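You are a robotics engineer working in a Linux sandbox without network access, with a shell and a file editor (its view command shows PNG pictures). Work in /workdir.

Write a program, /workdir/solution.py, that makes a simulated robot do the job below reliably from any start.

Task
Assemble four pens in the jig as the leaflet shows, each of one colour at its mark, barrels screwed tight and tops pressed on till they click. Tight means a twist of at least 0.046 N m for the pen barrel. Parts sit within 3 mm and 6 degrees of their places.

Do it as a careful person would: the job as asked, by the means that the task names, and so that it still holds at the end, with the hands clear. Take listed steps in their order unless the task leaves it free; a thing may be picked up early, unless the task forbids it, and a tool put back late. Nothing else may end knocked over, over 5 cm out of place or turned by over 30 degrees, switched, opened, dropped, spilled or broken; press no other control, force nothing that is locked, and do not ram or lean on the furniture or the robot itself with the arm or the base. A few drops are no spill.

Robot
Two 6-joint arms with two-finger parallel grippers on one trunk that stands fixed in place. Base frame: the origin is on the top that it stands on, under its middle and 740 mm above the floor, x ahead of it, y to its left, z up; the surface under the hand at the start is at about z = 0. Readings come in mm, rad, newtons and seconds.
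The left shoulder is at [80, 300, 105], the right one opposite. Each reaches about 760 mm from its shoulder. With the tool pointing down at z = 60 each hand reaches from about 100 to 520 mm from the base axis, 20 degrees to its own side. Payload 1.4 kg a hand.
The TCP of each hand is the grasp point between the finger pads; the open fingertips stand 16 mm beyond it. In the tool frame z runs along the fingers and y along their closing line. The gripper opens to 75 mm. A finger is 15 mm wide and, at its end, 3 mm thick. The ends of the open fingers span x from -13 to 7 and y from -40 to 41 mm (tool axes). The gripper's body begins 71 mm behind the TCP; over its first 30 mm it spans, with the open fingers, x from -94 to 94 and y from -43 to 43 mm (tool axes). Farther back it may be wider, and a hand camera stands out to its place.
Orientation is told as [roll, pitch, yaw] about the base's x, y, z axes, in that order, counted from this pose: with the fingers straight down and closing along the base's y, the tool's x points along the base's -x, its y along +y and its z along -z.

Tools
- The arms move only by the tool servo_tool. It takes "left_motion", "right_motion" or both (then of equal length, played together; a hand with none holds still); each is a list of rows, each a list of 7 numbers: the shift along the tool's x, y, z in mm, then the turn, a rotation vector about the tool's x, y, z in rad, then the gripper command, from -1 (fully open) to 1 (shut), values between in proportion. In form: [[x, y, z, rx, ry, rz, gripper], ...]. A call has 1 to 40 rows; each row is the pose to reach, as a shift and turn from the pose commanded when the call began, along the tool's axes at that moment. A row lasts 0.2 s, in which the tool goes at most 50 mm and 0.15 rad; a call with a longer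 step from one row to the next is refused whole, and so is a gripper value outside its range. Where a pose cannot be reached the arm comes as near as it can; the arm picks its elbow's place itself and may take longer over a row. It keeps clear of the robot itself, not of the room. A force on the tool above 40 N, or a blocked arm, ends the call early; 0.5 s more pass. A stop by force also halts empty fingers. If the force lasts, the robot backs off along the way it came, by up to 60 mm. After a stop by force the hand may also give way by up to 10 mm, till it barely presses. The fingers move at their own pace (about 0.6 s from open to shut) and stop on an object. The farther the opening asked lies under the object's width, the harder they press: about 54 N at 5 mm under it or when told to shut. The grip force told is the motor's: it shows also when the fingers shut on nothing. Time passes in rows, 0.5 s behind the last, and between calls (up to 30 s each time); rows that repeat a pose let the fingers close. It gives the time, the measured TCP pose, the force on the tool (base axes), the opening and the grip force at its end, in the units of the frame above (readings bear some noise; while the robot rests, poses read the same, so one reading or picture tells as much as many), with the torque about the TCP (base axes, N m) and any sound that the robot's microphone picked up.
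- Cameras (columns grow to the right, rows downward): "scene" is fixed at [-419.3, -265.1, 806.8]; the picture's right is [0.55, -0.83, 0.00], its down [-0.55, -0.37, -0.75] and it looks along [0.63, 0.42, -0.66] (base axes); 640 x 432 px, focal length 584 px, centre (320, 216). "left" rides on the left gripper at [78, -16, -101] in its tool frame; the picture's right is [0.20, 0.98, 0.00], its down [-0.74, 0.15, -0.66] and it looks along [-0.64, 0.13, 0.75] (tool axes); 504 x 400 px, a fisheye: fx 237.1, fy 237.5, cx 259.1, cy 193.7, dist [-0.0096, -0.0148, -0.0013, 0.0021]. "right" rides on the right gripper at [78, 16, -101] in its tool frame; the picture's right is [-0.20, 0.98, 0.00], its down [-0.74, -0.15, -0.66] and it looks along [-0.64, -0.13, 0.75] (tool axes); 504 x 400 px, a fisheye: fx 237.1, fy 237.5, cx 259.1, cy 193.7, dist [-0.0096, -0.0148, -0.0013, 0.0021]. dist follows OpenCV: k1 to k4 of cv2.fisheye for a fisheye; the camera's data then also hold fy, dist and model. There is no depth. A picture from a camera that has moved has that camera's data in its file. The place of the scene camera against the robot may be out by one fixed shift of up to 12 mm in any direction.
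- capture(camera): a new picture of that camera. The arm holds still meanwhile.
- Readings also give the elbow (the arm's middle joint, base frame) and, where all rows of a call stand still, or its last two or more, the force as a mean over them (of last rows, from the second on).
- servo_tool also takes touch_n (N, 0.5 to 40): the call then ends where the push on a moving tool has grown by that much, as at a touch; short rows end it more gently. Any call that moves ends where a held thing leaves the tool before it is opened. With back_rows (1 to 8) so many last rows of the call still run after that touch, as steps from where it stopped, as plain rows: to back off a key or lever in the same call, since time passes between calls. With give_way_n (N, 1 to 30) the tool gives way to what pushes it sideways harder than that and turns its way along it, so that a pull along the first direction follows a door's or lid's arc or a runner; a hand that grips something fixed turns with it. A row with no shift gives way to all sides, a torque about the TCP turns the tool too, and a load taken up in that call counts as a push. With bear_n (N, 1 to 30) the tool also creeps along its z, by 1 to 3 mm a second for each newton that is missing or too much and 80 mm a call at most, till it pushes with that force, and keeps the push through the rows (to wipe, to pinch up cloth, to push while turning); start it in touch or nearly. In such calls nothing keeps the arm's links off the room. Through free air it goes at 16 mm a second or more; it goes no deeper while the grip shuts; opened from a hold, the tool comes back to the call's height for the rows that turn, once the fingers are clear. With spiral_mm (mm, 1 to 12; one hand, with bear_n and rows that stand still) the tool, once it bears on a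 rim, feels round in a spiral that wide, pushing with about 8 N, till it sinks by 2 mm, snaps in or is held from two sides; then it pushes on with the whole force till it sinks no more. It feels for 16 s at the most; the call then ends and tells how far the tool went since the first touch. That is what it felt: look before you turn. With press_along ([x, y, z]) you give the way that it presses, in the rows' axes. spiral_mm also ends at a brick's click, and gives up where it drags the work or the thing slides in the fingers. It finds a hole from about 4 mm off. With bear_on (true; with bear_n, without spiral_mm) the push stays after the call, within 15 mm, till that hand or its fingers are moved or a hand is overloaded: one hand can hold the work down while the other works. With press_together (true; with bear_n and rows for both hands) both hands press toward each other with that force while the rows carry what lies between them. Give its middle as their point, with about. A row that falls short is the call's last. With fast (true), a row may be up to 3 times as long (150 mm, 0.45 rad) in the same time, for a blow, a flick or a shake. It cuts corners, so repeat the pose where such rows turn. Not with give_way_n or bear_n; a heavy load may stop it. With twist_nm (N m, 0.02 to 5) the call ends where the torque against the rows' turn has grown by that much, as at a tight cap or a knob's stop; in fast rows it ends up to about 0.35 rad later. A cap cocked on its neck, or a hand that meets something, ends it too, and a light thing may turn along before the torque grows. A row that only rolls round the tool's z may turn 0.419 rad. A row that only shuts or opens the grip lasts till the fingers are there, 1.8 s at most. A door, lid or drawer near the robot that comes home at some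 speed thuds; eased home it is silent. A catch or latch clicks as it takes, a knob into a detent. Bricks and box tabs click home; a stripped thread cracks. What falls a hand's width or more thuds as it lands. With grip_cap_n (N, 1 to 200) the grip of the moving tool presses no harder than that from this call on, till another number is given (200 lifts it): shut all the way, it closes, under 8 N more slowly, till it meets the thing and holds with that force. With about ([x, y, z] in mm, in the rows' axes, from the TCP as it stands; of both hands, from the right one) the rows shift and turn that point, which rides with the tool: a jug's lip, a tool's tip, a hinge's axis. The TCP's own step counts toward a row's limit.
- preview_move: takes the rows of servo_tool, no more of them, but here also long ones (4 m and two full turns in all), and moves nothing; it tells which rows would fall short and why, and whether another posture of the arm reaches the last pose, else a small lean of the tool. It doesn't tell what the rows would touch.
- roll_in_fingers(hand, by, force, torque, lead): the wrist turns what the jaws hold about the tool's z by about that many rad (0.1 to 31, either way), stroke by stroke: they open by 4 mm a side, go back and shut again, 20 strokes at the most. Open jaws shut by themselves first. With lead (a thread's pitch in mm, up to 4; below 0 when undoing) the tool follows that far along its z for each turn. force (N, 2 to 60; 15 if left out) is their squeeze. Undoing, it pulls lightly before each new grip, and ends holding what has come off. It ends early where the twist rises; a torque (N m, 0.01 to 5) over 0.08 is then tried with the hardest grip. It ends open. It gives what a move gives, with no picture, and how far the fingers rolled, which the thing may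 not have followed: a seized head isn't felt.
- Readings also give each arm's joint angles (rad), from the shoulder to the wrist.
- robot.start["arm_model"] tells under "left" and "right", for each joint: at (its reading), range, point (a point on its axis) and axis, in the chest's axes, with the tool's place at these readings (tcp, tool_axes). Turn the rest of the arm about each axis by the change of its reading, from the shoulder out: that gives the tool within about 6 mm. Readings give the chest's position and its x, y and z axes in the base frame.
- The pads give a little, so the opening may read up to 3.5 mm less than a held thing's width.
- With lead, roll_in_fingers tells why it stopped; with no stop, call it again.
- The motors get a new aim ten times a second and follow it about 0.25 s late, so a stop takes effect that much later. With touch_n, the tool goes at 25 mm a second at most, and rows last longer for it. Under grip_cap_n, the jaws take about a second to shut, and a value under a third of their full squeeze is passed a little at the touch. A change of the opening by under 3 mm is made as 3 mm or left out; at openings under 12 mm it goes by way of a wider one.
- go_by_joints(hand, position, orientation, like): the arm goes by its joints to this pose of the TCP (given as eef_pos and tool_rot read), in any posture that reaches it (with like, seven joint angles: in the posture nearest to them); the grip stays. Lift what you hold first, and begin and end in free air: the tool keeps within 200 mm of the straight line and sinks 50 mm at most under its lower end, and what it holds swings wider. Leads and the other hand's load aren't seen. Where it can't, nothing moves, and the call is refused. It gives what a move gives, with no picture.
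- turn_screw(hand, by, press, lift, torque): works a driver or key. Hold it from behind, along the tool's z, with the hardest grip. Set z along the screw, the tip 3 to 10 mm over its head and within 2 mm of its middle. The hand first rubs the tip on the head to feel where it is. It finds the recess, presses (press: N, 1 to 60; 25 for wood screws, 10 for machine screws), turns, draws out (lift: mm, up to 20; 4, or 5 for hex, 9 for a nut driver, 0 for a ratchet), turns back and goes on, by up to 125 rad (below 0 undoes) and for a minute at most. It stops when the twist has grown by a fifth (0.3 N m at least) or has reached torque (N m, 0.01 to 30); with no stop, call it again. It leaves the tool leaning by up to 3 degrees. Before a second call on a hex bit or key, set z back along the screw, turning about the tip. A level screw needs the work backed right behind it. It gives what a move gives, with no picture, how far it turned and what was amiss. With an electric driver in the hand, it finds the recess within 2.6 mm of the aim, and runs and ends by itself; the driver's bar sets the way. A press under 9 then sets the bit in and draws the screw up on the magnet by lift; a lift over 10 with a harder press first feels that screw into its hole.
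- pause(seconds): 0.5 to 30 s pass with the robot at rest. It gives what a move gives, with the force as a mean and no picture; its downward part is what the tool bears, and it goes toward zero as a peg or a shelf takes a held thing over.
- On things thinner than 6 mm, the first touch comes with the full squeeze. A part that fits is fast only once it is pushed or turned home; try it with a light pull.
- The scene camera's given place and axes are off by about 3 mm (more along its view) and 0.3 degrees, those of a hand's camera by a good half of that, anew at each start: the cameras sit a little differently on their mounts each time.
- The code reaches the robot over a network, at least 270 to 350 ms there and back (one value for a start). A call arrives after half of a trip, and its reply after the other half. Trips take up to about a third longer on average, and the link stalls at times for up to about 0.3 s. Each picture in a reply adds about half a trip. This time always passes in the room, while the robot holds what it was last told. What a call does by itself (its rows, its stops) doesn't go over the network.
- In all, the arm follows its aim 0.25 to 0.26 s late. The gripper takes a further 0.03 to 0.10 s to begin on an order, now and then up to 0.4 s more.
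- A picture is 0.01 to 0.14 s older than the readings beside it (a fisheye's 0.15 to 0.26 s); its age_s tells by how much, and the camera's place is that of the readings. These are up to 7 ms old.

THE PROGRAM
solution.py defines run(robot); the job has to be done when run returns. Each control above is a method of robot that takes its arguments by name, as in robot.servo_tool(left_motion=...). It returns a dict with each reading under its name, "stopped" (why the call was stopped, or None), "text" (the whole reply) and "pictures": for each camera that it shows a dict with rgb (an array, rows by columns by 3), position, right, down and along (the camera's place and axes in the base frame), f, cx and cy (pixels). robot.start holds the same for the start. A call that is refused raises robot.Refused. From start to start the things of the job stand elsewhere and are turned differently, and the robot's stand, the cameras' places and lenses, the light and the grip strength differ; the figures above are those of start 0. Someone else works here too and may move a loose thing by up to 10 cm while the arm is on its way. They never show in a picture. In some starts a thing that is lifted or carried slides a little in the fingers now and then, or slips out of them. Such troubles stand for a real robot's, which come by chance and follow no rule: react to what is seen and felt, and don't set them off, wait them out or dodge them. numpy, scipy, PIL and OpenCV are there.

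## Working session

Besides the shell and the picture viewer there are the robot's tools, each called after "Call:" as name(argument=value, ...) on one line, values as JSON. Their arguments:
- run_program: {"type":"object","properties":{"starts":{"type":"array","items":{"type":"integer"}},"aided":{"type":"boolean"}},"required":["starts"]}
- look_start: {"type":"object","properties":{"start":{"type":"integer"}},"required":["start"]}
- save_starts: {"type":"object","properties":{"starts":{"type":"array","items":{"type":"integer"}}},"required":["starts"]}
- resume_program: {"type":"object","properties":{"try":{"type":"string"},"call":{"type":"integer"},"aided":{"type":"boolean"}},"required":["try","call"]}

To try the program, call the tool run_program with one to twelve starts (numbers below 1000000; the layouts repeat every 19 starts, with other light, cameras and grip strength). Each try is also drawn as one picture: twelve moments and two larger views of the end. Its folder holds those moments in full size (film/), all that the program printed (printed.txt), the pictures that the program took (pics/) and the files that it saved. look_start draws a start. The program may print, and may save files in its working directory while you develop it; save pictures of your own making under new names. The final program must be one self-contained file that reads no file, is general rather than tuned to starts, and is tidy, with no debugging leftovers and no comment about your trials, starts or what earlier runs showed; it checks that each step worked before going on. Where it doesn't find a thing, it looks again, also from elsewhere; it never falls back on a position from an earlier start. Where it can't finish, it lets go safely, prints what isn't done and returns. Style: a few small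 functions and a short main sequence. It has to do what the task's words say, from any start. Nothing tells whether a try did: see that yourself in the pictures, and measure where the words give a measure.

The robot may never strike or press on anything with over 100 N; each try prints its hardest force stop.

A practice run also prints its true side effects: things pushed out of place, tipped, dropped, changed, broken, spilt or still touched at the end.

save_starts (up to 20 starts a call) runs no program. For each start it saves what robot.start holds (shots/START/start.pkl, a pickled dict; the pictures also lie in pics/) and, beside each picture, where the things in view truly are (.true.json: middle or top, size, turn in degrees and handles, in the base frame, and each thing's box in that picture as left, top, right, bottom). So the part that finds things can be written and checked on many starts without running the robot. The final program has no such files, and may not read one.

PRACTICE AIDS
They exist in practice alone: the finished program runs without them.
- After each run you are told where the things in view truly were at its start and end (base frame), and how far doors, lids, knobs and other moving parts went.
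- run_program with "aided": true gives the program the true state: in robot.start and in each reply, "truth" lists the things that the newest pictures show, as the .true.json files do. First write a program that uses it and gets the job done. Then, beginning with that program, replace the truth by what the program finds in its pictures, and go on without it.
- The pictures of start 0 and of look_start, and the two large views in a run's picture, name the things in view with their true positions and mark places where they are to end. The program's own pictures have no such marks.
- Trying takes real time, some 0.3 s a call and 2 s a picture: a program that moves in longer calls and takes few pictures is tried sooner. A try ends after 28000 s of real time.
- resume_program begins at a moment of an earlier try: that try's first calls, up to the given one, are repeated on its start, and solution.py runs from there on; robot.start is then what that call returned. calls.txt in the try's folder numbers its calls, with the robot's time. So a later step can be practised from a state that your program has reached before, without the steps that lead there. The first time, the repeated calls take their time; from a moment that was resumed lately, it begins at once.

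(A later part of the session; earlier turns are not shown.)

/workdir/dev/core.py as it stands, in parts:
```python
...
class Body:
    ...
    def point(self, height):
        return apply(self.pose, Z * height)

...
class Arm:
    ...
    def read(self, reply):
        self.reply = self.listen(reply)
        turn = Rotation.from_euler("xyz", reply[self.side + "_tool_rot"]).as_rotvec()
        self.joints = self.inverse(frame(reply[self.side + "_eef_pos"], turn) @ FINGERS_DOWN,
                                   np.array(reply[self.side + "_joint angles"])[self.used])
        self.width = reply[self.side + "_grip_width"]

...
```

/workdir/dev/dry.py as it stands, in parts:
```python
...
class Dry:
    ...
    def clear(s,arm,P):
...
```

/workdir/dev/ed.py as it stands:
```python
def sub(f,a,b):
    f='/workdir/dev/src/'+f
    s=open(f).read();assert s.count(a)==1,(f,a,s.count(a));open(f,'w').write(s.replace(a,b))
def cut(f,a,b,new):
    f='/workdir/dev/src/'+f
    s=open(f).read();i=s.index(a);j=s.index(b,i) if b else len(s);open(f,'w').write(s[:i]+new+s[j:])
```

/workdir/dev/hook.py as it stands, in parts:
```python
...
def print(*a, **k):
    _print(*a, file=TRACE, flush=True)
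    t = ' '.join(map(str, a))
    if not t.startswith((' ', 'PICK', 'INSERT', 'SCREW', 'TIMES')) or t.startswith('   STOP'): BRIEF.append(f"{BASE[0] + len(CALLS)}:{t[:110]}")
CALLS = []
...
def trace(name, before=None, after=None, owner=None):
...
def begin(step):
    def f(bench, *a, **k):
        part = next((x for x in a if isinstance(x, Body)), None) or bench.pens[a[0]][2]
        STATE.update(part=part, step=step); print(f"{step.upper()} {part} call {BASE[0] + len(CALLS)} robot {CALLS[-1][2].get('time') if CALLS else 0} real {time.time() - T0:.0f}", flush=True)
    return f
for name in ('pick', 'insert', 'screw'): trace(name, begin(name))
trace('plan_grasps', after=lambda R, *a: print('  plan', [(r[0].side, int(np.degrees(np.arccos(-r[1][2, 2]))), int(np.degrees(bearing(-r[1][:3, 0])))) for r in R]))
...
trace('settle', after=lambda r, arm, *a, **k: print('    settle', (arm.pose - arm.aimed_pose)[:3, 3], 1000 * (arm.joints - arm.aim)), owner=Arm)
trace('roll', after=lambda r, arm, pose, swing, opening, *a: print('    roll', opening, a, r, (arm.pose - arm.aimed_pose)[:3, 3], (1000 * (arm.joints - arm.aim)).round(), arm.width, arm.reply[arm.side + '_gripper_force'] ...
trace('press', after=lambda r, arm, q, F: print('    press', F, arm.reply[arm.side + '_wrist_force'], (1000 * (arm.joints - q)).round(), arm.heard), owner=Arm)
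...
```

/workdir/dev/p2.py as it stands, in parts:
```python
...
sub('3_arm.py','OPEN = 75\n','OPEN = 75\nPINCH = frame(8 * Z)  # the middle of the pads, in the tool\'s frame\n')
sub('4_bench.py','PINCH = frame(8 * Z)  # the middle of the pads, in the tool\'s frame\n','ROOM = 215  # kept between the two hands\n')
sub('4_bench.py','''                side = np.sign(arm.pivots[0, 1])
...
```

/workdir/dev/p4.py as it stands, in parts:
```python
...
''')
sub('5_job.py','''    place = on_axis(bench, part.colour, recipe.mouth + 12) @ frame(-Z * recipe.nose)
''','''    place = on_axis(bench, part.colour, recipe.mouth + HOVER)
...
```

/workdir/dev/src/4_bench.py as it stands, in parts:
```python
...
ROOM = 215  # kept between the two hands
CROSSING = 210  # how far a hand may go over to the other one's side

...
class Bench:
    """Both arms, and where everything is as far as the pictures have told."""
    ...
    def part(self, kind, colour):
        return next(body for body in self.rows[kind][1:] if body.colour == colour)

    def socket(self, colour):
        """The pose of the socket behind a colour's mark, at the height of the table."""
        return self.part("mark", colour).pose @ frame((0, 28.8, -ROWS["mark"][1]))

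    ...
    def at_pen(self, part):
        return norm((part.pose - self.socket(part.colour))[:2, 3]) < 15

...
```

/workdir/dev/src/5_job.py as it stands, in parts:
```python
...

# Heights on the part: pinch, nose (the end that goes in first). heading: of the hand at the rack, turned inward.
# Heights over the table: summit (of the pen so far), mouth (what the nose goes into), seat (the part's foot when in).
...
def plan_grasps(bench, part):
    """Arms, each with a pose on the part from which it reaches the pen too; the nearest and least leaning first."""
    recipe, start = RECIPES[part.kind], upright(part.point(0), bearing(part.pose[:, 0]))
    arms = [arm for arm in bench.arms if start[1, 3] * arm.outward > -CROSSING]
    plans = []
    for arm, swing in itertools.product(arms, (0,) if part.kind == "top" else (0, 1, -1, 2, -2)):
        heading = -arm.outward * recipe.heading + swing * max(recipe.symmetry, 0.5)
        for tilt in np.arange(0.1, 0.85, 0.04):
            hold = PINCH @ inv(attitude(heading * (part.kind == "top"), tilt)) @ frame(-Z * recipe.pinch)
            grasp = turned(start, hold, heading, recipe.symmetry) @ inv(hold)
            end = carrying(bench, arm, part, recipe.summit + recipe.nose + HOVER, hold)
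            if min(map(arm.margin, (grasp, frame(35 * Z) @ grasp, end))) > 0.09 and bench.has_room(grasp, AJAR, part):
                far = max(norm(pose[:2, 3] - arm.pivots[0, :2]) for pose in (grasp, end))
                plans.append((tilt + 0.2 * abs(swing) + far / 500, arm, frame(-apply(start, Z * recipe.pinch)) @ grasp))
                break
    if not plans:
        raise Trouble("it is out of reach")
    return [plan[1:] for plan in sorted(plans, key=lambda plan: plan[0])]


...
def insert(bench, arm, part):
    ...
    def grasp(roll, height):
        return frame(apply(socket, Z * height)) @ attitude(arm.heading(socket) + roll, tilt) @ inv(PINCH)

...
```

```bash
cd /workdir/dev && cat > /tmp/e4.py <<'E'
import sys;sys.path.insert(0,'/workdir/dev')
from ed import *
sub('4_bench.py','CROSSING = 210','CROSSING = 240')
cut('5_job.py','# Heights on the part','HOVER','''# pinch, nose (the end that goes in first): heights on the part. width, squeeze: of the grasp.
# summit (of the pen so far), mouth (what the nose goes into), seat (the part's foot when in): heights over the table.
# entry: how far the nose is first eased in. symmetry: the turn after which the part fits again.
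# headings: of the hand at the rack, turned inward; the best first.
Recipe = namedtuple("Recipe", "pinch nose width squeeze summit mouth seat entry symmetry headings")
RECIPES = {
    "grip": Recipe(42, 0, 12.5, 25, 34, 34, 4, 10, np.pi / 3, (0.6, 1.65, -0.45)),
    "refill": Recipe(86, 0, 4.7, 20, 64, 64, 18, 10, 0.01, (0.5, 0, 1, -0.5)),
    "barrel": Recipe(59, 0, 12.8, 25, 116, 64, 59, 4, 0.01, (0.7, 1.2, 0.2, 1.7)),
    "top": Recipe(40, 22, 12.0, 50, 126, 126, 96.5, 7, 2 * np.pi, (1.22, 1.57, 1.92)),
}
''')
sub('5_job.py','''    for arm, swing in itertools.product(arms, (0,) if part.kind == "top" else (0, 1, -1, 2, -2)):
        heading = -arm.outward * recipe.heading + swing * max(recipe.symmetry, 0.5)
''','''    for arm, (rank, inward) in itertools.product(arms, enumerate(recipe.headings)):
        heading = -arm.outward * inward
''')
sub('5_job.py','0.2 * abs(swing)','0.15 * rank')
E
python3 /tmp/e4.py; python3 build.py; (python3 dry.py 2 26 38 0 > /tmp/d1 2>&1 & python3 dry.py 14 50 62 3 > /tmp/d2 2>&1; wait; cat /tmp/d1 /tmp/d2 | cut -c1-200 | grep -v limit)
python3 - <<'E'
s=open('/workdir/dev/hook.py').read()
s=s.replace("for name in ('pick', 'insert', 'screw'): trace(name, begin(name))","for name in ('pick', 'insert', 'screw', 'straighten'): trace(name, begin(name))\ntrace('wobble', after=lambda r, *a: print('  WOBBLE', r))\n_match = Bench.match\ndef match_(s, part, pose):\n    r = _match(s, part, pose); MATCH.append(r)\n    if len(MATCH) == 12: print('  match', np.array(MATCH)); MATCH.clear()\n    return r\nMATCH = []\nBench.match = match_")
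s=s.replace("'SCREW', 'TIMES'","'SCREW', 'STRAIGHTEN', 'TIMES'")
s=s.replace("""off {(1000 * arm.offset).round()}\"""","""off {(1000 * arm.offset).round()} sock {(part.point(40) - s.socket(part.colour)[:3, 3])[:2] if s.at_pen(part) else ''}\"""")
s=s.replace("opening, a, r, (arm.pose","opening, a, round(r, 3), (arm.pose")
open('/workdir/dev/hook.py','w').write(s)
E
python3 build.py hook.py
```

```text
{}
(-50, 0) time 1452 calls 421 pics 152 l6/-109 l6/-57 l6/-20 l6/-43 l13/-29 l8/-29 l6/-29 l6/-0 l17/-40 r15/40 r13/40 r10/40 r19/90 l10/-70 r15/70 r10/70 r8/70 r8/70
{}
(-50, 0) time 1441 calls 420 pics 152 l6/-27 l6/-110 l6/-49 l6/-30 l13/-0 l8/-29 l6/-29 l6/-0 r19/40 r15/40 r13/40 r10/40 r19/90 l10/-70 r15/70 r10/70 r8/70 r8/70
{}
(-50, 0) time 1447 calls 421 pics 152 l6/-90 l6/-52 l6/-31 l6/-34 l13/-29 l8/-29 l6/-0 l6/-29 l17/-40 r15/40 r13/40 r10/40 r19/70 l10/-70 r15/90 r10/70 r8/70 r8/70
{}
(0, 0) time 1427 calls 420 pics 152 l6/-60 l6/-27 l6/-11 l6/-64 l15/-0 l10/-29 l6/-29 l6/-29 r24/40 r17/40 r13/40 r13/40 r22/70 l10/-70 r15/70 r13/70 r10/70 r10/70
{}
(-50, 0) time 1443 calls 420 pics 152 l6/-32 l6/-26 l6/-15 l6/43 l13/-0 l8/29 l6/-29 l6/-29 r19/40 r15/40 r13/40 r10/40 r19/70 l10/-70 r15/70 r10/90 r8/70 r8/70
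{}
(-50, 0) time 1441 calls 420 pics 152 l6/-44 l6/33 l6/-61 l6/-36 l13/-29 l8/-29 l6/-29 l6/-0 r19/40 r15/40 r13/40 r10/40 r19/90 l10/-70 r15/70 r10/70 r8/70 r8/70
{}
(-50, 0) time 1437 calls 420 pics 152 l6/-10 l6/-10 l6/-46 l6/-7 l13/-29 l8/-29 l6/-29 l6/-0 r19/40 r15/40 r13/40 r10/40 r19/70 l10/-70 r15/90 r10/70 r8/70 r8/70
{}
(50, 100) time 1453 calls 425 pics 152 l6/-50 l6/-16 l6/-53 l6/-36 l10/-29 l8/-29 l6/-29 l6/-29 l15/-40 l10/-40 r26/40 l15/-40 l22/-70 l13/-70 l15/-70 r24/70 r17/70 l13/-70
```

Call:
run_program(starts=[22,29,25,31,13,19,21,27,28,33], aided=true)

```text
start 22: the program ran to its end; ended at 209 s after 35 calls; force stops 0; side effects: none; picture: runs/017_start22/film.png
truly, at the start (base frame, mm): pen grip middle [255.0, 205.0, 33.0], turned -90.0 degrees; pen grip middle [155.0, 205.0, 33.0], turned -80.0 degrees; ink refill middle [304.0, 264.0, 52.0], turned -90.0 degrees; pen grip middle [305.0, 205.0, 33.0], turned -70.0 degrees; pen grip middle [205.0, 205.0, 33.0], turned -60.0 degrees; ink refill middle [254.0, 264.0, 52.0], turned -90.0 degrees; pen barrel middle [305.0, -160.0, 38.0], turned -90.0 degrees; pen barrel middle [205.0, -160.0, 38.0], turned -90.0 degrees; pen top middle [255.0, -232.0, 42.0], turned -90.0 degrees; pen barrel middle [255.0, -160.0, 38.0], turned -90.0 degrees; pen top middle [205.0, -232.0, 42.0], turned -90.0 degrees; pen barrel middle [155.0, -160.0, 38.0], turned -90.0 degrees; pen top middle [305.0, -232.0, 42.0], turned -90.0 degrees; large thumb nut middle [230.0, 430.0, 16.0], turned 90.0 degrees; leaflet middle [491.0, -51.0, 133.0], turned -87.0 degrees; large thumb nut middle [170.0, 430.0, 16.0], turned 90.0 degrees
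truly, at the end (base frame, mm): pen grip middle [255.0, 205.0, 33.0], turned -90.0 degrees; ink refill middle [204.0, 264.0, 52.0], turned -90.0 degrees; pen grip middle [155.0, 205.0, 33.0], turned -80.0 degrees; ink refill middle [304.0, 264.0, 52.0], turned -90.0 degrees; pen grip middle [305.0, 205.0, 33.0], turned -70.0 degrees; ink refill middle [154.0, 264.0, 52.0], turned -90.0 degrees; pen grip middle [205.0, 205.0, 33.0], turned -60.0 degrees; ink refill middle [254.0, 264.0, 52.0], turned -90.0 degrees; pen barrel middle [305.0, -160.0, 38.0], turned -90.0 degrees; pen top middle [155.0, -232.0, 42.0], turned -90.0 degrees; pen barrel middle [205.0, -160.0, 38.0], turned -90.0 degrees; pen top middle [255.0, -232.0, 42.0], turned -90.0 degrees; pen barrel middle [255.0, -160.0, 38.0], turned -90.0 degrees; pen top middle [205.0, -232.0, 42.0], turned -90.0 degrees; pen barrel middle [155.0, -160.0, 38.0], turned -90.0 degrees; pen top middle [305.0, -232.0, 42.0], turned -90.0 degrees
35:CRASH Trouble('could not find the jig and all four racks') | real 473

start 29: the program ran to its end; ended at 1671 s after 575 calls; force stops 0; side effects: none; picture: runs/017_start29/film.png
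truly, at the start (base frame, mm): pen grip middle [255.0, 205.0, 33.0], turned -90.0 degrees; ink refill middle [204.0, 264.0, 52.0], turned -90.0 degrees; ink refill middle [304.0, 264.0, 52.0], turned -90.0 degrees; pen grip middle [305.0, 205.0, 33.0], turned -70.0 degrees; ink refill middle [254.0, 264.0, 52.0], turned -90.0 degrees; pen barrel middle [305.0, -160.0, 38.0], turned -90.0 degrees; pen barrel middle [205.0, -160.0, 38.0], turned -90.0 degrees; pen top middle [255.0, -232.0, 42.0], turned -90.0 degrees; pen barrel middle [255.0, -160.0, 38.0], turned -90.0 degrees; pen barrel middle [155.0, -160.0, 38.0], turned -90.0 degrees; pen top middle [305.0, -232.0, 42.0], turned -90.0 degrees; large thumb nut middle [230.0, 430.0, 16.0], turned 90.0 degrees; large thumb nut middle [170.0, 430.0, 16.0], turned 90.0 degrees; leaflet middle [482.0, 7.0, 133.0], turned -93.0 degrees; clamp bar middle [360.0, 650.0, 22.0], turned -90.0 degrees; leaflet middle [519.0, 680.0, 133.0], turned -90.0 degrees
truly, at the end (base frame, mm): pen grip middle [180.0, 104.0, 34.0], turned -90.0 degrees; pen grip middle [180.0, 48.0, 34.0], turned -30.0 degrees; pen grip middle [180.0, -8.0, 34.0], turned -90.0 degrees; ink refill middle [154.0, 264.0, 52.0], turned -90.0 degrees; pen grip middle [180.0, -64.0, 34.0], turned -29.0 degrees; pen barrel middle [180.0, 105.0, 91.0], turned -59.0 degrees; pen top middle [180.0, 103.0, 124.0], turned -89.0 degrees; pen barrel middle [181.0, 50.0, 91.0], turned -61.0 degrees; pen top middle [181.0, 49.0, 124.0], turned -82.0 degrees; pen barrel middle [255.0, -160.0, 38.0], turned -90.0 degrees; pen top middle [205.0, -232.0, 42.0], turned -90.0 degrees; pen barrel middle [180.0, -64.0, 91.0], turned -68.0 degrees; pen top middle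 [180.0, -66.0, 124.0], turned -88.0 degrees; large thumb nut middle [230.0, 430.0, 16.0], turned 90.0 degrees; large thumb nut middle [170.0, 430.0, 16.0], turned 90.0 degrees; leaflet middle [482.0, 7.0, 133.0], turned -93.0 degrees
153:green refill: it is out of reach; 156:green refill: it is out of reach; 159:green refill: it is out of reach; 162:green refill: it is out of reach; 263:blue barrel: it does not go in; 447:blue top: the right arm did not get through: out of reach; 450:blue top: the right arm cannot reach over [ 165. -235.]; 575:{'green': 'refill: it is not in'} | real 1938

start 25: the program ran to its end; ended at 2181 s after 704 calls; force stops 0; side effects: none; picture: runs/017_start25/film.png
truly, at the start (base frame, mm): pen grip middle [355.0, 305.0, 33.0], turned -90.0 degrees; ink refill middle [304.0, 364.0, 52.0], turned -90.0 degrees; pen grip middle [255.0, 305.0, 33.0], turned -80.0 degrees; ink refill middle [404.0, 364.0, 52.0], turned -90.0 degrees; pen grip middle [405.0, 305.0, 33.0], turned -70.0 degrees; ink refill middle [254.0, 364.0, 52.0], turned -90.0 degrees; pen grip middle [305.0, 305.0, 33.0], turned -60.0 degrees; ink refill middle [354.0, 364.0, 52.0], turned -90.0 degrees; pen barrel middle [405.0, -60.0, 38.0], turned -90.0 degrees; pen top middle [255.0, -132.0, 42.0], turned -90.0 degrees; pen barrel middle [305.0, -60.0, 38.0], turned -90.0 degrees; pen top middle [355.0, -132.0, 42.0], turned -90.0 degrees; pen barrel middle [355.0, -60.0, 38.0], turned -90.0 degrees; pen top middle [305.0, -132.0, 42.0], turned -90.0 degrees; pen barrel middle [255.0, -60.0, 38.0], turned -90.0 degrees; pen top middle [405.0, -132.0, 42.0], turned -90.0 degrees
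truly, at the end (base frame, mm): pen grip middle [280.0, 204.0, 34.0], turned -90.0 degrees; pen grip middle [280.0, 148.0, 34.0], turned -90.0 degrees; pen grip middle [280.0, 92.0, 34.0], turned -88.0 degrees; pen grip middle [280.0, 36.0, 34.0], turned -92.0 degrees; pen barrel middle [281.0, 204.0, 91.0], turned -78.0 degrees; pen top middle [255.0, -132.0, 42.0], turned -90.0 degrees; pen barrel middle [280.0, 148.0, 91.0], turned -87.0 degrees; pen top middle [279.0, 146.0, 124.0], turned -90.0 degrees; pen barrel middle [280.0, 92.0, 91.0], turned -94.0 degrees; pen top middle [280.0, 90.0, 124.0], turned -87.0 degrees; pen barrel middle [280.0, 36.0, 91.0], turned -77.0 degrees; pen top middle [280.0, 34.0, 124.0], turned -88.0 degrees; large thumb nut middle [270.0, 530.0, 16.0], turned 90.0 degrees; large thumb nut middle [330.0, 530.0, 16.0], turned 90.0 degrees; leaflet middle [598.0, 157.0, 133.0], turned -94.0 degrees
410:black barrel: it does not go in; 704:{'blue': 'barrel: it does not get tight'} | real 2491

start 31: the program ran to its end; ended at 2252 s after 811 calls; force stops 0; side effects: none; picture: runs/017_start31/film.png
truly, at the start (base frame, mm): pen grip middle [355.0, 205.0, 33.0], turned -90.0 degrees; ink refill middle [304.0, 264.0, 52.0], turned -90.0 degrees; pen grip middle [255.0, 205.0, 33.0], turned -80.0 degrees; ink refill middle [404.0, 264.0, 52.0], turned -90.0 degrees; pen grip middle [405.0, 205.0, 33.0], turned -70.0 degrees; ink refill middle [254.0, 264.0, 52.0], turned -90.0 degrees; pen grip middle [305.0, 205.0, 33.0], turned -60.0 degrees; ink refill middle [354.0, 264.0, 52.0], turned -90.0 degrees; pen barrel middle [405.0, -160.0, 38.0], turned -90.0 degrees; pen top middle [255.0, -232.0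, 42.0], turned -90.0 degrees; pen barrel middle [305.0, -160.0, 38.0], turned -90.0 degrees; pen top middle [355.0, -232.0, 42.0], turned -90.0 degrees; pen barrel middle [355.0, -160.0, 38.0], turned -90.0 degrees; pen top middle [305.0, -232.0, 42.0], turned -90.0 degrees; pen barrel middle [255.0, -160.0, 38.0], turned -90.0 degrees; pen top middle [405.0, -232.0, 42.0], turned -90.0 degrees
truly, at the end (base frame, mm): pen grip middle [406.0, -160.0, 34.0], turned 180.0 degrees; pen grip middle [306.0, -160.0, 34.0], turned -118.0 degrees; pen grip middle [280.0, -8.0, 34.0], turned -88.0 degrees; pen grip middle [280.0, -64.0, 34.0], turned -90.0 degrees; pen barrel middle [419.0, -160.0, 93.0], turned -111.0 degrees; pen top middle [255.0, -232.0, 42.0], turned -90.0 degrees; pen barrel middle [318.0, -160.0, 93.0], turned -105.0 degrees; pen top middle [355.0, -232.0, 42.0], turned -90.0 degrees; pen barrel middle [281.0, -8.0, 91.0], turned -77.0 degrees; pen top middle [282.0, -9.0, 124.0], turned -90.0 degrees; pen barrel middle [280.0, -64.0, 91.0], turned -84.0 degrees; pen top middle [280.0, -66.0, 124.0], turned -91.0 degrees; large thumb nut middle [270.0, 430.0, 16.0], turned 90.0 degrees; large thumb nut middle [330.0, 430.0, 16.0], turned 90.0 degrees; leaflet middle [568.0, -50.0, 133.0], turned -96.0 degrees
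291:blue barrel: it does not go in; 322:blue barrel: the hand does not come to rest over its pen; 350:blue barrel: the hand does not come to rest over its pen; 383:blue barrel: the hand does not come to rest over its pen; 446:red barrel: it does not go in; 475:red barrel: the hand does not come to rest over its pen; 503:red barrel: the hand does not come to rest over its pen; 532:red barrel: the hand does not come to rest over its pen; 811:{'blue': 'barrel: it is not in', 'red': 'barrel: it is not in'} | real 2684

start 13: the program ran to its end; ended at 1934 s after 649 calls; force stops 0; side effects: none; picture: runs/017_start13/film.png
truly, at the start (base frame, mm): pen grip middle [305.0, 255.0, 33.0], turned -90.0 degrees; ink refill middle [254.0, 314.0, 52.0], turned -90.0 degrees; pen grip middle [205.0, 255.0, 33.0], turned -80.0 degrees; ink refill middle [354.0, 314.0, 52.0], turned -90.0 degrees; pen grip middle [355.0, 255.0, 33.0], turned -70.0 degrees; ink refill middle [204.0, 314.0, 52.0], turned -90.0 degrees; pen grip middle [255.0, 255.0, 33.0], turned -60.0 degrees; ink refill middle [304.0, 314.0, 52.0], turned -90.0 degrees; pen barrel middle [355.0, -110.0, 38.0], turned -90.0 degrees; pen top middle [205.0, -182.0, 42.0], turned -90.0 degrees; pen barrel middle [255.0, -110.0, 38.0], turned -90.0 degrees; pen top middle [305.0, -182.0, 42.0], turned -90.0 degrees; pen barrel middle [305.0, -110.0, 38.0], turned -90.0 degrees; pen top middle [255.0, -182.0, 42.0], turned -90.0 degrees; pen barrel middle [205.0, -110.0, 38.0], turned -90.0 degrees; pen top middle [355.0, -182.0, 42.0], turned -90.0 degrees
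truly, at the end (base frame, mm): pen grip middle [230.0, 154.0, 34.0], turned -90.0 degrees; pen grip middle [230.0, 98.0, 34.0], turned -29.0 degrees; pen grip middle [230.0, 42.0, 34.0], turned -90.0 degrees; pen grip middle [230.0, -14.0, 34.0], turned -93.0 degrees; pen barrel middle [230.0, 154.0, 91.0], turned -92.0 degrees; pen top middle [229.0, 152.0, 124.0], turned -90.0 degrees; pen barrel middle [230.0, 98.0, 91.0], turned -99.0 degrees; pen top middle [230.0, 96.0, 124.0], turned -93.0 degrees; pen barrel middle [231.0, 42.0, 91.0], turned -66.0 degrees; pen top middle [231.0, 40.0, 124.0], turned -93.0 degrees; pen barrel middle [230.0, -14.0, 91.0], turned -73.0 degrees; pen top middle [230.0, -16.0, 124.0], turned -92.0 degrees; large thumb nut middle [220.0, 480.0, 16.0], turned 90.0 degrees; large thumb nut middle [280.0, 480.0, 16.0], turned 90.0 degrees; leaflet middle [525.0, 137.0, 133.0], turned -93.0 degrees
649:{} | real 2156

start 19: the program ran to its end; ended at 1912 s after 654 calls; force stops 0; side effects: none; picture: runs/017_start19/film.png
truly, at the start (base frame, mm): pen grip middle [305.0, 205.0, 33.0], turned -90.0 degrees; ink refill middle [254.0, 264.0, 52.0], turned -90.0 degrees; pen grip middle [205.0, 205.0, 33.0], turned -80.0 degrees; ink refill middle [354.0, 264.0, 52.0], turned -90.0 degrees; pen grip middle [355.0, 205.0, 33.0], turned -70.0 degrees; ink refill middle [204.0, 264.0, 52.0], turned -90.0 degrees; pen grip middle [255.0, 205.0, 33.0], turned -60.0 degrees; ink refill middle [304.0, 264.0, 52.0], turned -90.0 degrees; pen barrel middle [355.0, -160.0, 38.0], turned -90.0 degrees; pen top middle [205.0, -232.0, 42.0], turned -90.0 degrees; pen barrel middle [255.0, -160.0, 38.0], turned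 -90.0 degrees; pen top middle [305.0, -232.0, 42.0], turned -90.0 degrees; pen barrel middle [305.0, -160.0, 38.0], turned -90.0 degrees; pen top middle [255.0, -232.0, 42.0], turned -90.0 degrees; pen barrel middle [205.0, -160.0, 38.0], turned -90.0 degrees; pen top middle [355.0, -232.0, 42.0], turned -90.0 degrees
truly, at the end (base frame, mm): pen grip middle [230.0, 104.0, 34.0], turned -90.0 degrees; pen grip middle [230.0, 48.0, 34.0], turned -90.0 degrees; pen grip middle [230.0, -8.0, 34.0], turned -151.0 degrees; pen grip middle [230.0, -64.0, 34.0], turned -90.0 degrees; pen barrel middle [230.0, 104.0, 91.0], turned -66.0 degrees; pen top middle [230.0, 102.0, 124.0], turned -93.0 degrees; pen barrel middle [230.0, 48.0, 91.0], turned -68.0 degrees; pen top middle [230.0, 46.0, 124.0], turned -92.0 degrees; pen barrel middle [230.0, -8.0, 91.0], turned -73.0 degrees; pen top middle [230.0, -10.0, 124.0], turned -90.0 degrees; pen barrel middle [230.0, -64.0, 91.0], turned -78.0 degrees; pen top middle [230.0, -66.0, 124.0], turned -92.0 degrees; large thumb nut middle [280.0, 430.0, 16.0], turned 90.0 degrees; leaflet middle [544.0, -29.0, 133.0], turned -99.0 degrees; clamp bar middle [410.0, 650.0, 22.0], turned -90.0 degrees
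654:{} | real 2212

start 21: the program ran to its end; ended at 1928 s after 686 calls; force stops 0; side effects: none; picture: runs/017_start21/film.png
truly, at the start (base frame, mm): pen grip middle [355.0, 155.0, 33.0], turned -90.0 degrees; ink refill middle [304.0, 214.0, 52.0], turned -90.0 degrees; ink refill middle [404.0, 214.0, 52.0], turned -90.0 degrees; pen grip middle [405.0, 155.0, 33.0], turned -70.0 degrees; ink refill middle [254.0, 214.0, 52.0], turned -90.0 degrees; pen grip middle [305.0, 155.0, 33.0], turned -60.0 degrees; ink refill middle [354.0, 214.0, 52.0], turned -90.0 degrees; pen barrel middle [405.0, -210.0, 38.0], turned -90.0 degrees; pen top middle [255.0, -282.0, 42.0], turned -90.0 degrees; pen barrel middle [305.0, -210.0, 38.0], turned -90.0 degrees; pen top middle [355.0, -282.0, 42.0], turned -90.0 degrees; pen barrel middle [355.0, -210.0, 38.0], turned -90.0 degrees; pen top middle [305.0, -282.0, 42.0], turned -90.0 degrees; pen barrel middle [255.0, -210.0, 38.0], turned -90.0 degrees; pen top middle [405.0, -282.0, 42.0], turned -90.0 degrees; large thumb nut middle [330.0, 380.0, 16.0], turned 90.0 degrees
truly, at the end (base frame, mm): pen grip middle [280.0, 54.0, 34.0], turned -89.0 degrees; pen grip middle [280.0, -2.0, 34.0], turned -90.0 degrees; pen grip middle [280.0, -58.0, 34.0], turned -90.0 degrees; pen grip middle [280.0, -114.0, 34.0], turned -89.0 degrees; pen barrel middle [280.0, 54.0, 91.0], turned -72.0 degrees; pen top middle [280.0, 52.0, 124.0], turned -89.0 degrees; pen barrel middle [280.0, -2.0, 91.0], turned -78.0 degrees; pen top middle [280.0, -4.0, 124.0], turned -91.0 degrees; pen barrel middle [281.0, -58.0, 91.0], turned -83.0 degrees; pen top middle [281.0, -59.0, 124.0], turned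 -90.0 degrees; pen barrel middle [280.0, -114.0, 91.0], turned -90.0 degrees; pen top middle [280.0, -116.0, 124.0], turned -92.0 degrees; large thumb nut middle [270.0, 380.0, 16.0], turned 90.0 degrees; large thumb nut middle [330.0, 380.0, 16.0], turned 90.0 degrees; leaflet middle [587.0, -91.0, 133.0], turned -100.0 degrees; clamp bar middle [460.0, 600.0, 22.0], turned -90.0 degrees
686:{} | real 2187

start 27: the program ran to its end; ended at 2809 s after 959 calls; force stops 0; side effects: none; picture: runs/017_start27/film.png
truly, at the start (base frame, mm): pen grip middle [355.0, 155.0, 33.0], turned -90.0 degrees; ink refill middle [304.0, 214.0, 52.0], turned -90.0 degrees; pen grip middle [255.0, 155.0, 33.0], turned -80.0 degrees; ink refill middle [404.0, 214.0, 52.0], turned -90.0 degrees; pen grip middle [405.0, 155.0, 33.0], turned -70.0 degrees; ink refill middle [254.0, 214.0, 52.0], turned -90.0 degrees; pen grip middle [305.0, 155.0, 33.0], turned -60.0 degrees; ink refill middle [354.0, 214.0, 52.0], turned -90.0 degrees; pen barrel middle [405.0, -210.0, 38.0], turned -90.0 degrees; pen top middle [255.0, -282.0, 42.0], turned -90.0 degrees; pen barrel middle [305.0, -210.0, 38.0], turned -90.0 degrees; pen top middle [355.0, -282.0, 42.0], turned -90.0 degrees; pen barrel middle [355.0, -210.0, 38.0], turned -90.0 degrees; pen top middle [305.0, -282.0, 42.0], turned -90.0 degrees; pen barrel middle [255.0, -210.0, 38.0], turned -90.0 degrees; pen top middle [405.0, -282.0, 42.0], turned -90.0 degrees
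truly, at the end (base frame, mm): pen grip middle [406.0, -210.0, 34.0], turned -118.0 degrees; pen grip middle [280.0, -2.0, 34.0], turned -90.0 degrees; pen grip middle [280.0, -58.0, 34.0], turned -90.0 degrees; pen grip middle [280.0, -114.0, 34.0], turned -90.0 degrees; pen barrel middle [418.0, -210.0, 93.0], turned -110.0 degrees; pen top middle [255.0, -282.0, 42.0], turned -90.0 degrees; pen barrel middle [282.0, 1.0, 91.0], turned -78.0 degrees; pen top middle [322.0, -362.0, 6.0], turned -137.0 degrees; pen barrel middle [282.0, -59.0, 91.0], turned -83.0 degrees; pen top middle [284.0, -61.0, 124.0], turned -91.0 degrees; pen barrel middle [280.0, -114.0, 91.0], turned -91.0 degrees; pen top middle [280.0, -116.0, 124.0], turned -91.0 degrees; large thumb nut middle [330.0, 380.0, 16.0], turned 90.0 degrees; leaflet middle [560.0, -34.0, 133.0], turned -94.0 degrees; clamp bar middle [460.0, 600.0, 22.0], turned -90.0 degrees
286:blue barrel: it does not go in; 313:blue barrel: the hand does not come to rest over its pen; 340:blue barrel: the hand does not come to rest over its pen; 368:blue barrel: the hand does not come to rest over its pen; 655:red top: the hand does not come to rest over its pen; 695:red top: the hand does not come to rest over its pen; 735:red top: the hand does not come to rest over its pen; 775:red top: the hand does not come to rest over its pen; 959:{'blue': 'barrel: it is not in', 'red': 'top: it is not in', 'green': 'top: its pen leans'} | real 2984

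start 28: the program ran to its end; ended at 2386 s after 851 calls; force stops 0; side effects: none; picture: runs/017_start28/film.png
truly, at the start (base frame, mm): pen grip middle [305.0, 205.0, 33.0], turned -90.0 degrees; ink refill middle [254.0, 264.0, 52.0], turned -90.0 degrees; pen grip middle [205.0, 205.0, 33.0], turned -80.0 degrees; ink refill middle [354.0, 264.0, 52.0], turned -90.0 degrees; pen grip middle [355.0, 205.0, 33.0], turned -70.0 degrees; ink refill middle [204.0, 264.0, 52.0], turned -90.0 degrees; pen grip middle [255.0, 205.0, 33.0], turned -60.0 degrees; ink refill middle [304.0, 264.0, 52.0], turned -90.0 degrees; pen barrel middle [355.0, -160.0, 38.0], turned -90.0 degrees; pen top middle [205.0, -232.0, 42.0], turned -90.0 degrees; pen barrel middle [255.0, -160.0, 38.0], turned -90.0 degrees; pen top middle [305.0, -232.0, 42.0], turned -90.0 degrees; pen barrel middle [305.0, -160.0, 38.0], turned -90.0 degrees; pen top middle [255.0, -232.0, 42.0], turned -90.0 degrees; pen barrel middle [205.0, -160.0, 38.0], turned -90.0 degrees; pen top middle [355.0, -232.0, 42.0], turned -90.0 degrees
truly, at the end (base frame, mm): pen grip middle [356.0, -160.0, 33.0], turned -119.0 degrees; pen grip middle [230.0, 48.0, 34.0], turned -30.0 degrees; pen grip middle [230.0, -8.0, 34.0], turned -90.0 degrees; pen grip middle [230.0, -64.0, 34.0], turned -90.0 degrees; ink refill middle [231.0, -63.0, 67.0], turned 102.0 degrees; pen barrel middle [368.0, -160.0, 92.0], turned -106.0 degrees; pen top middle [205.0, -232.0, 42.0], turned -90.0 degrees; pen barrel middle [228.0, 50.0, 91.0], turned -94.0 degrees; pen top middle [151.0, -209.0, 6.0], turned -162.0 degrees; pen barrel middle [230.0, -8.0, 91.0], turned -70.0 degrees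; pen top middle [230.0, -10.0, 124.0], turned -90.0 degrees; pen barrel middle [279.0, -72.0, 7.0], turned 145.0 degrees; pen top middle [355.0, -232.0, 42.0], turned -90.0 degrees; large thumb nut middle [220.0, 430.0, 16.0], turned 90.0 degrees; leaflet middle [527.0, 5.0, 133.0], turned -89.0 degrees; clamp bar middle [410.0, 650.0, 22.0], turned -90.0 degrees
111:blue grip: the left arm did not get through: out of reach; 283:blue barrel: it does not go in; 312:blue barrel: the hand does not come to rest over its pen; 341:blue barrel: the hand does not come to rest over its pen; 374:blue barrel: the hand does not come to rest over its pen; 405:red barrel: the hand does not come to rest at it; 520:black barrel: it does not go in; 555:black barrel: it does not go in; 590:black barrel: it does not go in; 629:black barrel: it does not go in; 765:red top: the hand does not come to rest over its pen; 770:red top: the right arm cannot reach that far; 773:r | real 2728

start 33: the program ran to its end; ended at 2165 s after 716 calls; force stops 0; side effects: none; picture: runs/017_start33/film.png
truly, at the start (base frame, mm): pen grip middle [305.0, 205.0, 33.0], turned -90.0 degrees; ink refill middle [254.0, 264.0, 52.0], turned -90.0 degrees; pen grip middle [205.0, 205.0, 33.0], turned -80.0 degrees; ink refill middle [354.0, 264.0, 52.0], turned -90.0 degrees; pen grip middle [355.0, 205.0, 33.0], turned -70.0 degrees; ink refill middle [204.0, 264.0, 52.0], turned -90.0 degrees; pen grip middle [255.0, 205.0, 33.0], turned -60.0 degrees; ink refill middle [304.0, 264.0, 52.0], turned -90.0 degrees; pen barrel middle [355.0, -160.0, 38.0], turned -90.0 degrees; pen top middle [205.0, -232.0, 42.0], turned -90.0 degrees; pen barrel middle [255.0, -160.0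, 38.0], turned -90.0 degrees; pen top middle [305.0, -232.0, 42.0], turned -90.0 degrees; pen barrel middle [305.0, -160.0, 38.0], turned -90.0 degrees; pen top middle [255.0, -232.0, 42.0], turned -90.0 degrees; pen barrel middle [205.0, -160.0, 38.0], turned -90.0 degrees; pen top middle [355.0, -232.0, 42.0], turned -90.0 degrees
truly, at the end (base frame, mm): pen grip middle [230.0, 104.0, 34.0], turned -90.0 degrees; pen grip middle [230.0, 48.0, 34.0], turned -30.0 degrees; pen grip middle [230.0, -8.0, 34.0], turned -90.0 degrees; pen grip middle [230.0, -64.0, 34.0], turned -89.0 degrees; pen barrel middle [230.0, 104.0, 91.0], turned -63.0 degrees; pen top middle [230.0, 102.0, 124.0], turned -90.0 degrees; pen barrel middle [229.0, 49.0, 91.0], turned -67.0 degrees; pen top middle [229.0, 48.0, 124.0], turned -91.0 degrees; pen barrel middle [230.0, -6.0, 91.0], turned -71.0 degrees; pen top middle [230.0, -7.0, 124.0], turned -90.0 degrees; pen barrel middle [230.0, -64.0, 91.0], turned -75.0 degrees; pen top middle [230.0, -66.0, 124.0], turned -92.0 degrees; large thumb nut middle [220.0, 430.0, 16.0], turned 90.0 degrees; large thumb nut middle [280.0, 430.0, 16.0], turned 90.0 degrees; leaflet middle [529.0, -8.0, 133.0], turned -92.0 degrees; clamp bar middle [410.0, 650.0, 22.0], turned -90.0 degrees
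164:green refill: it is not in the fingers; 716:{} | real 2474
```

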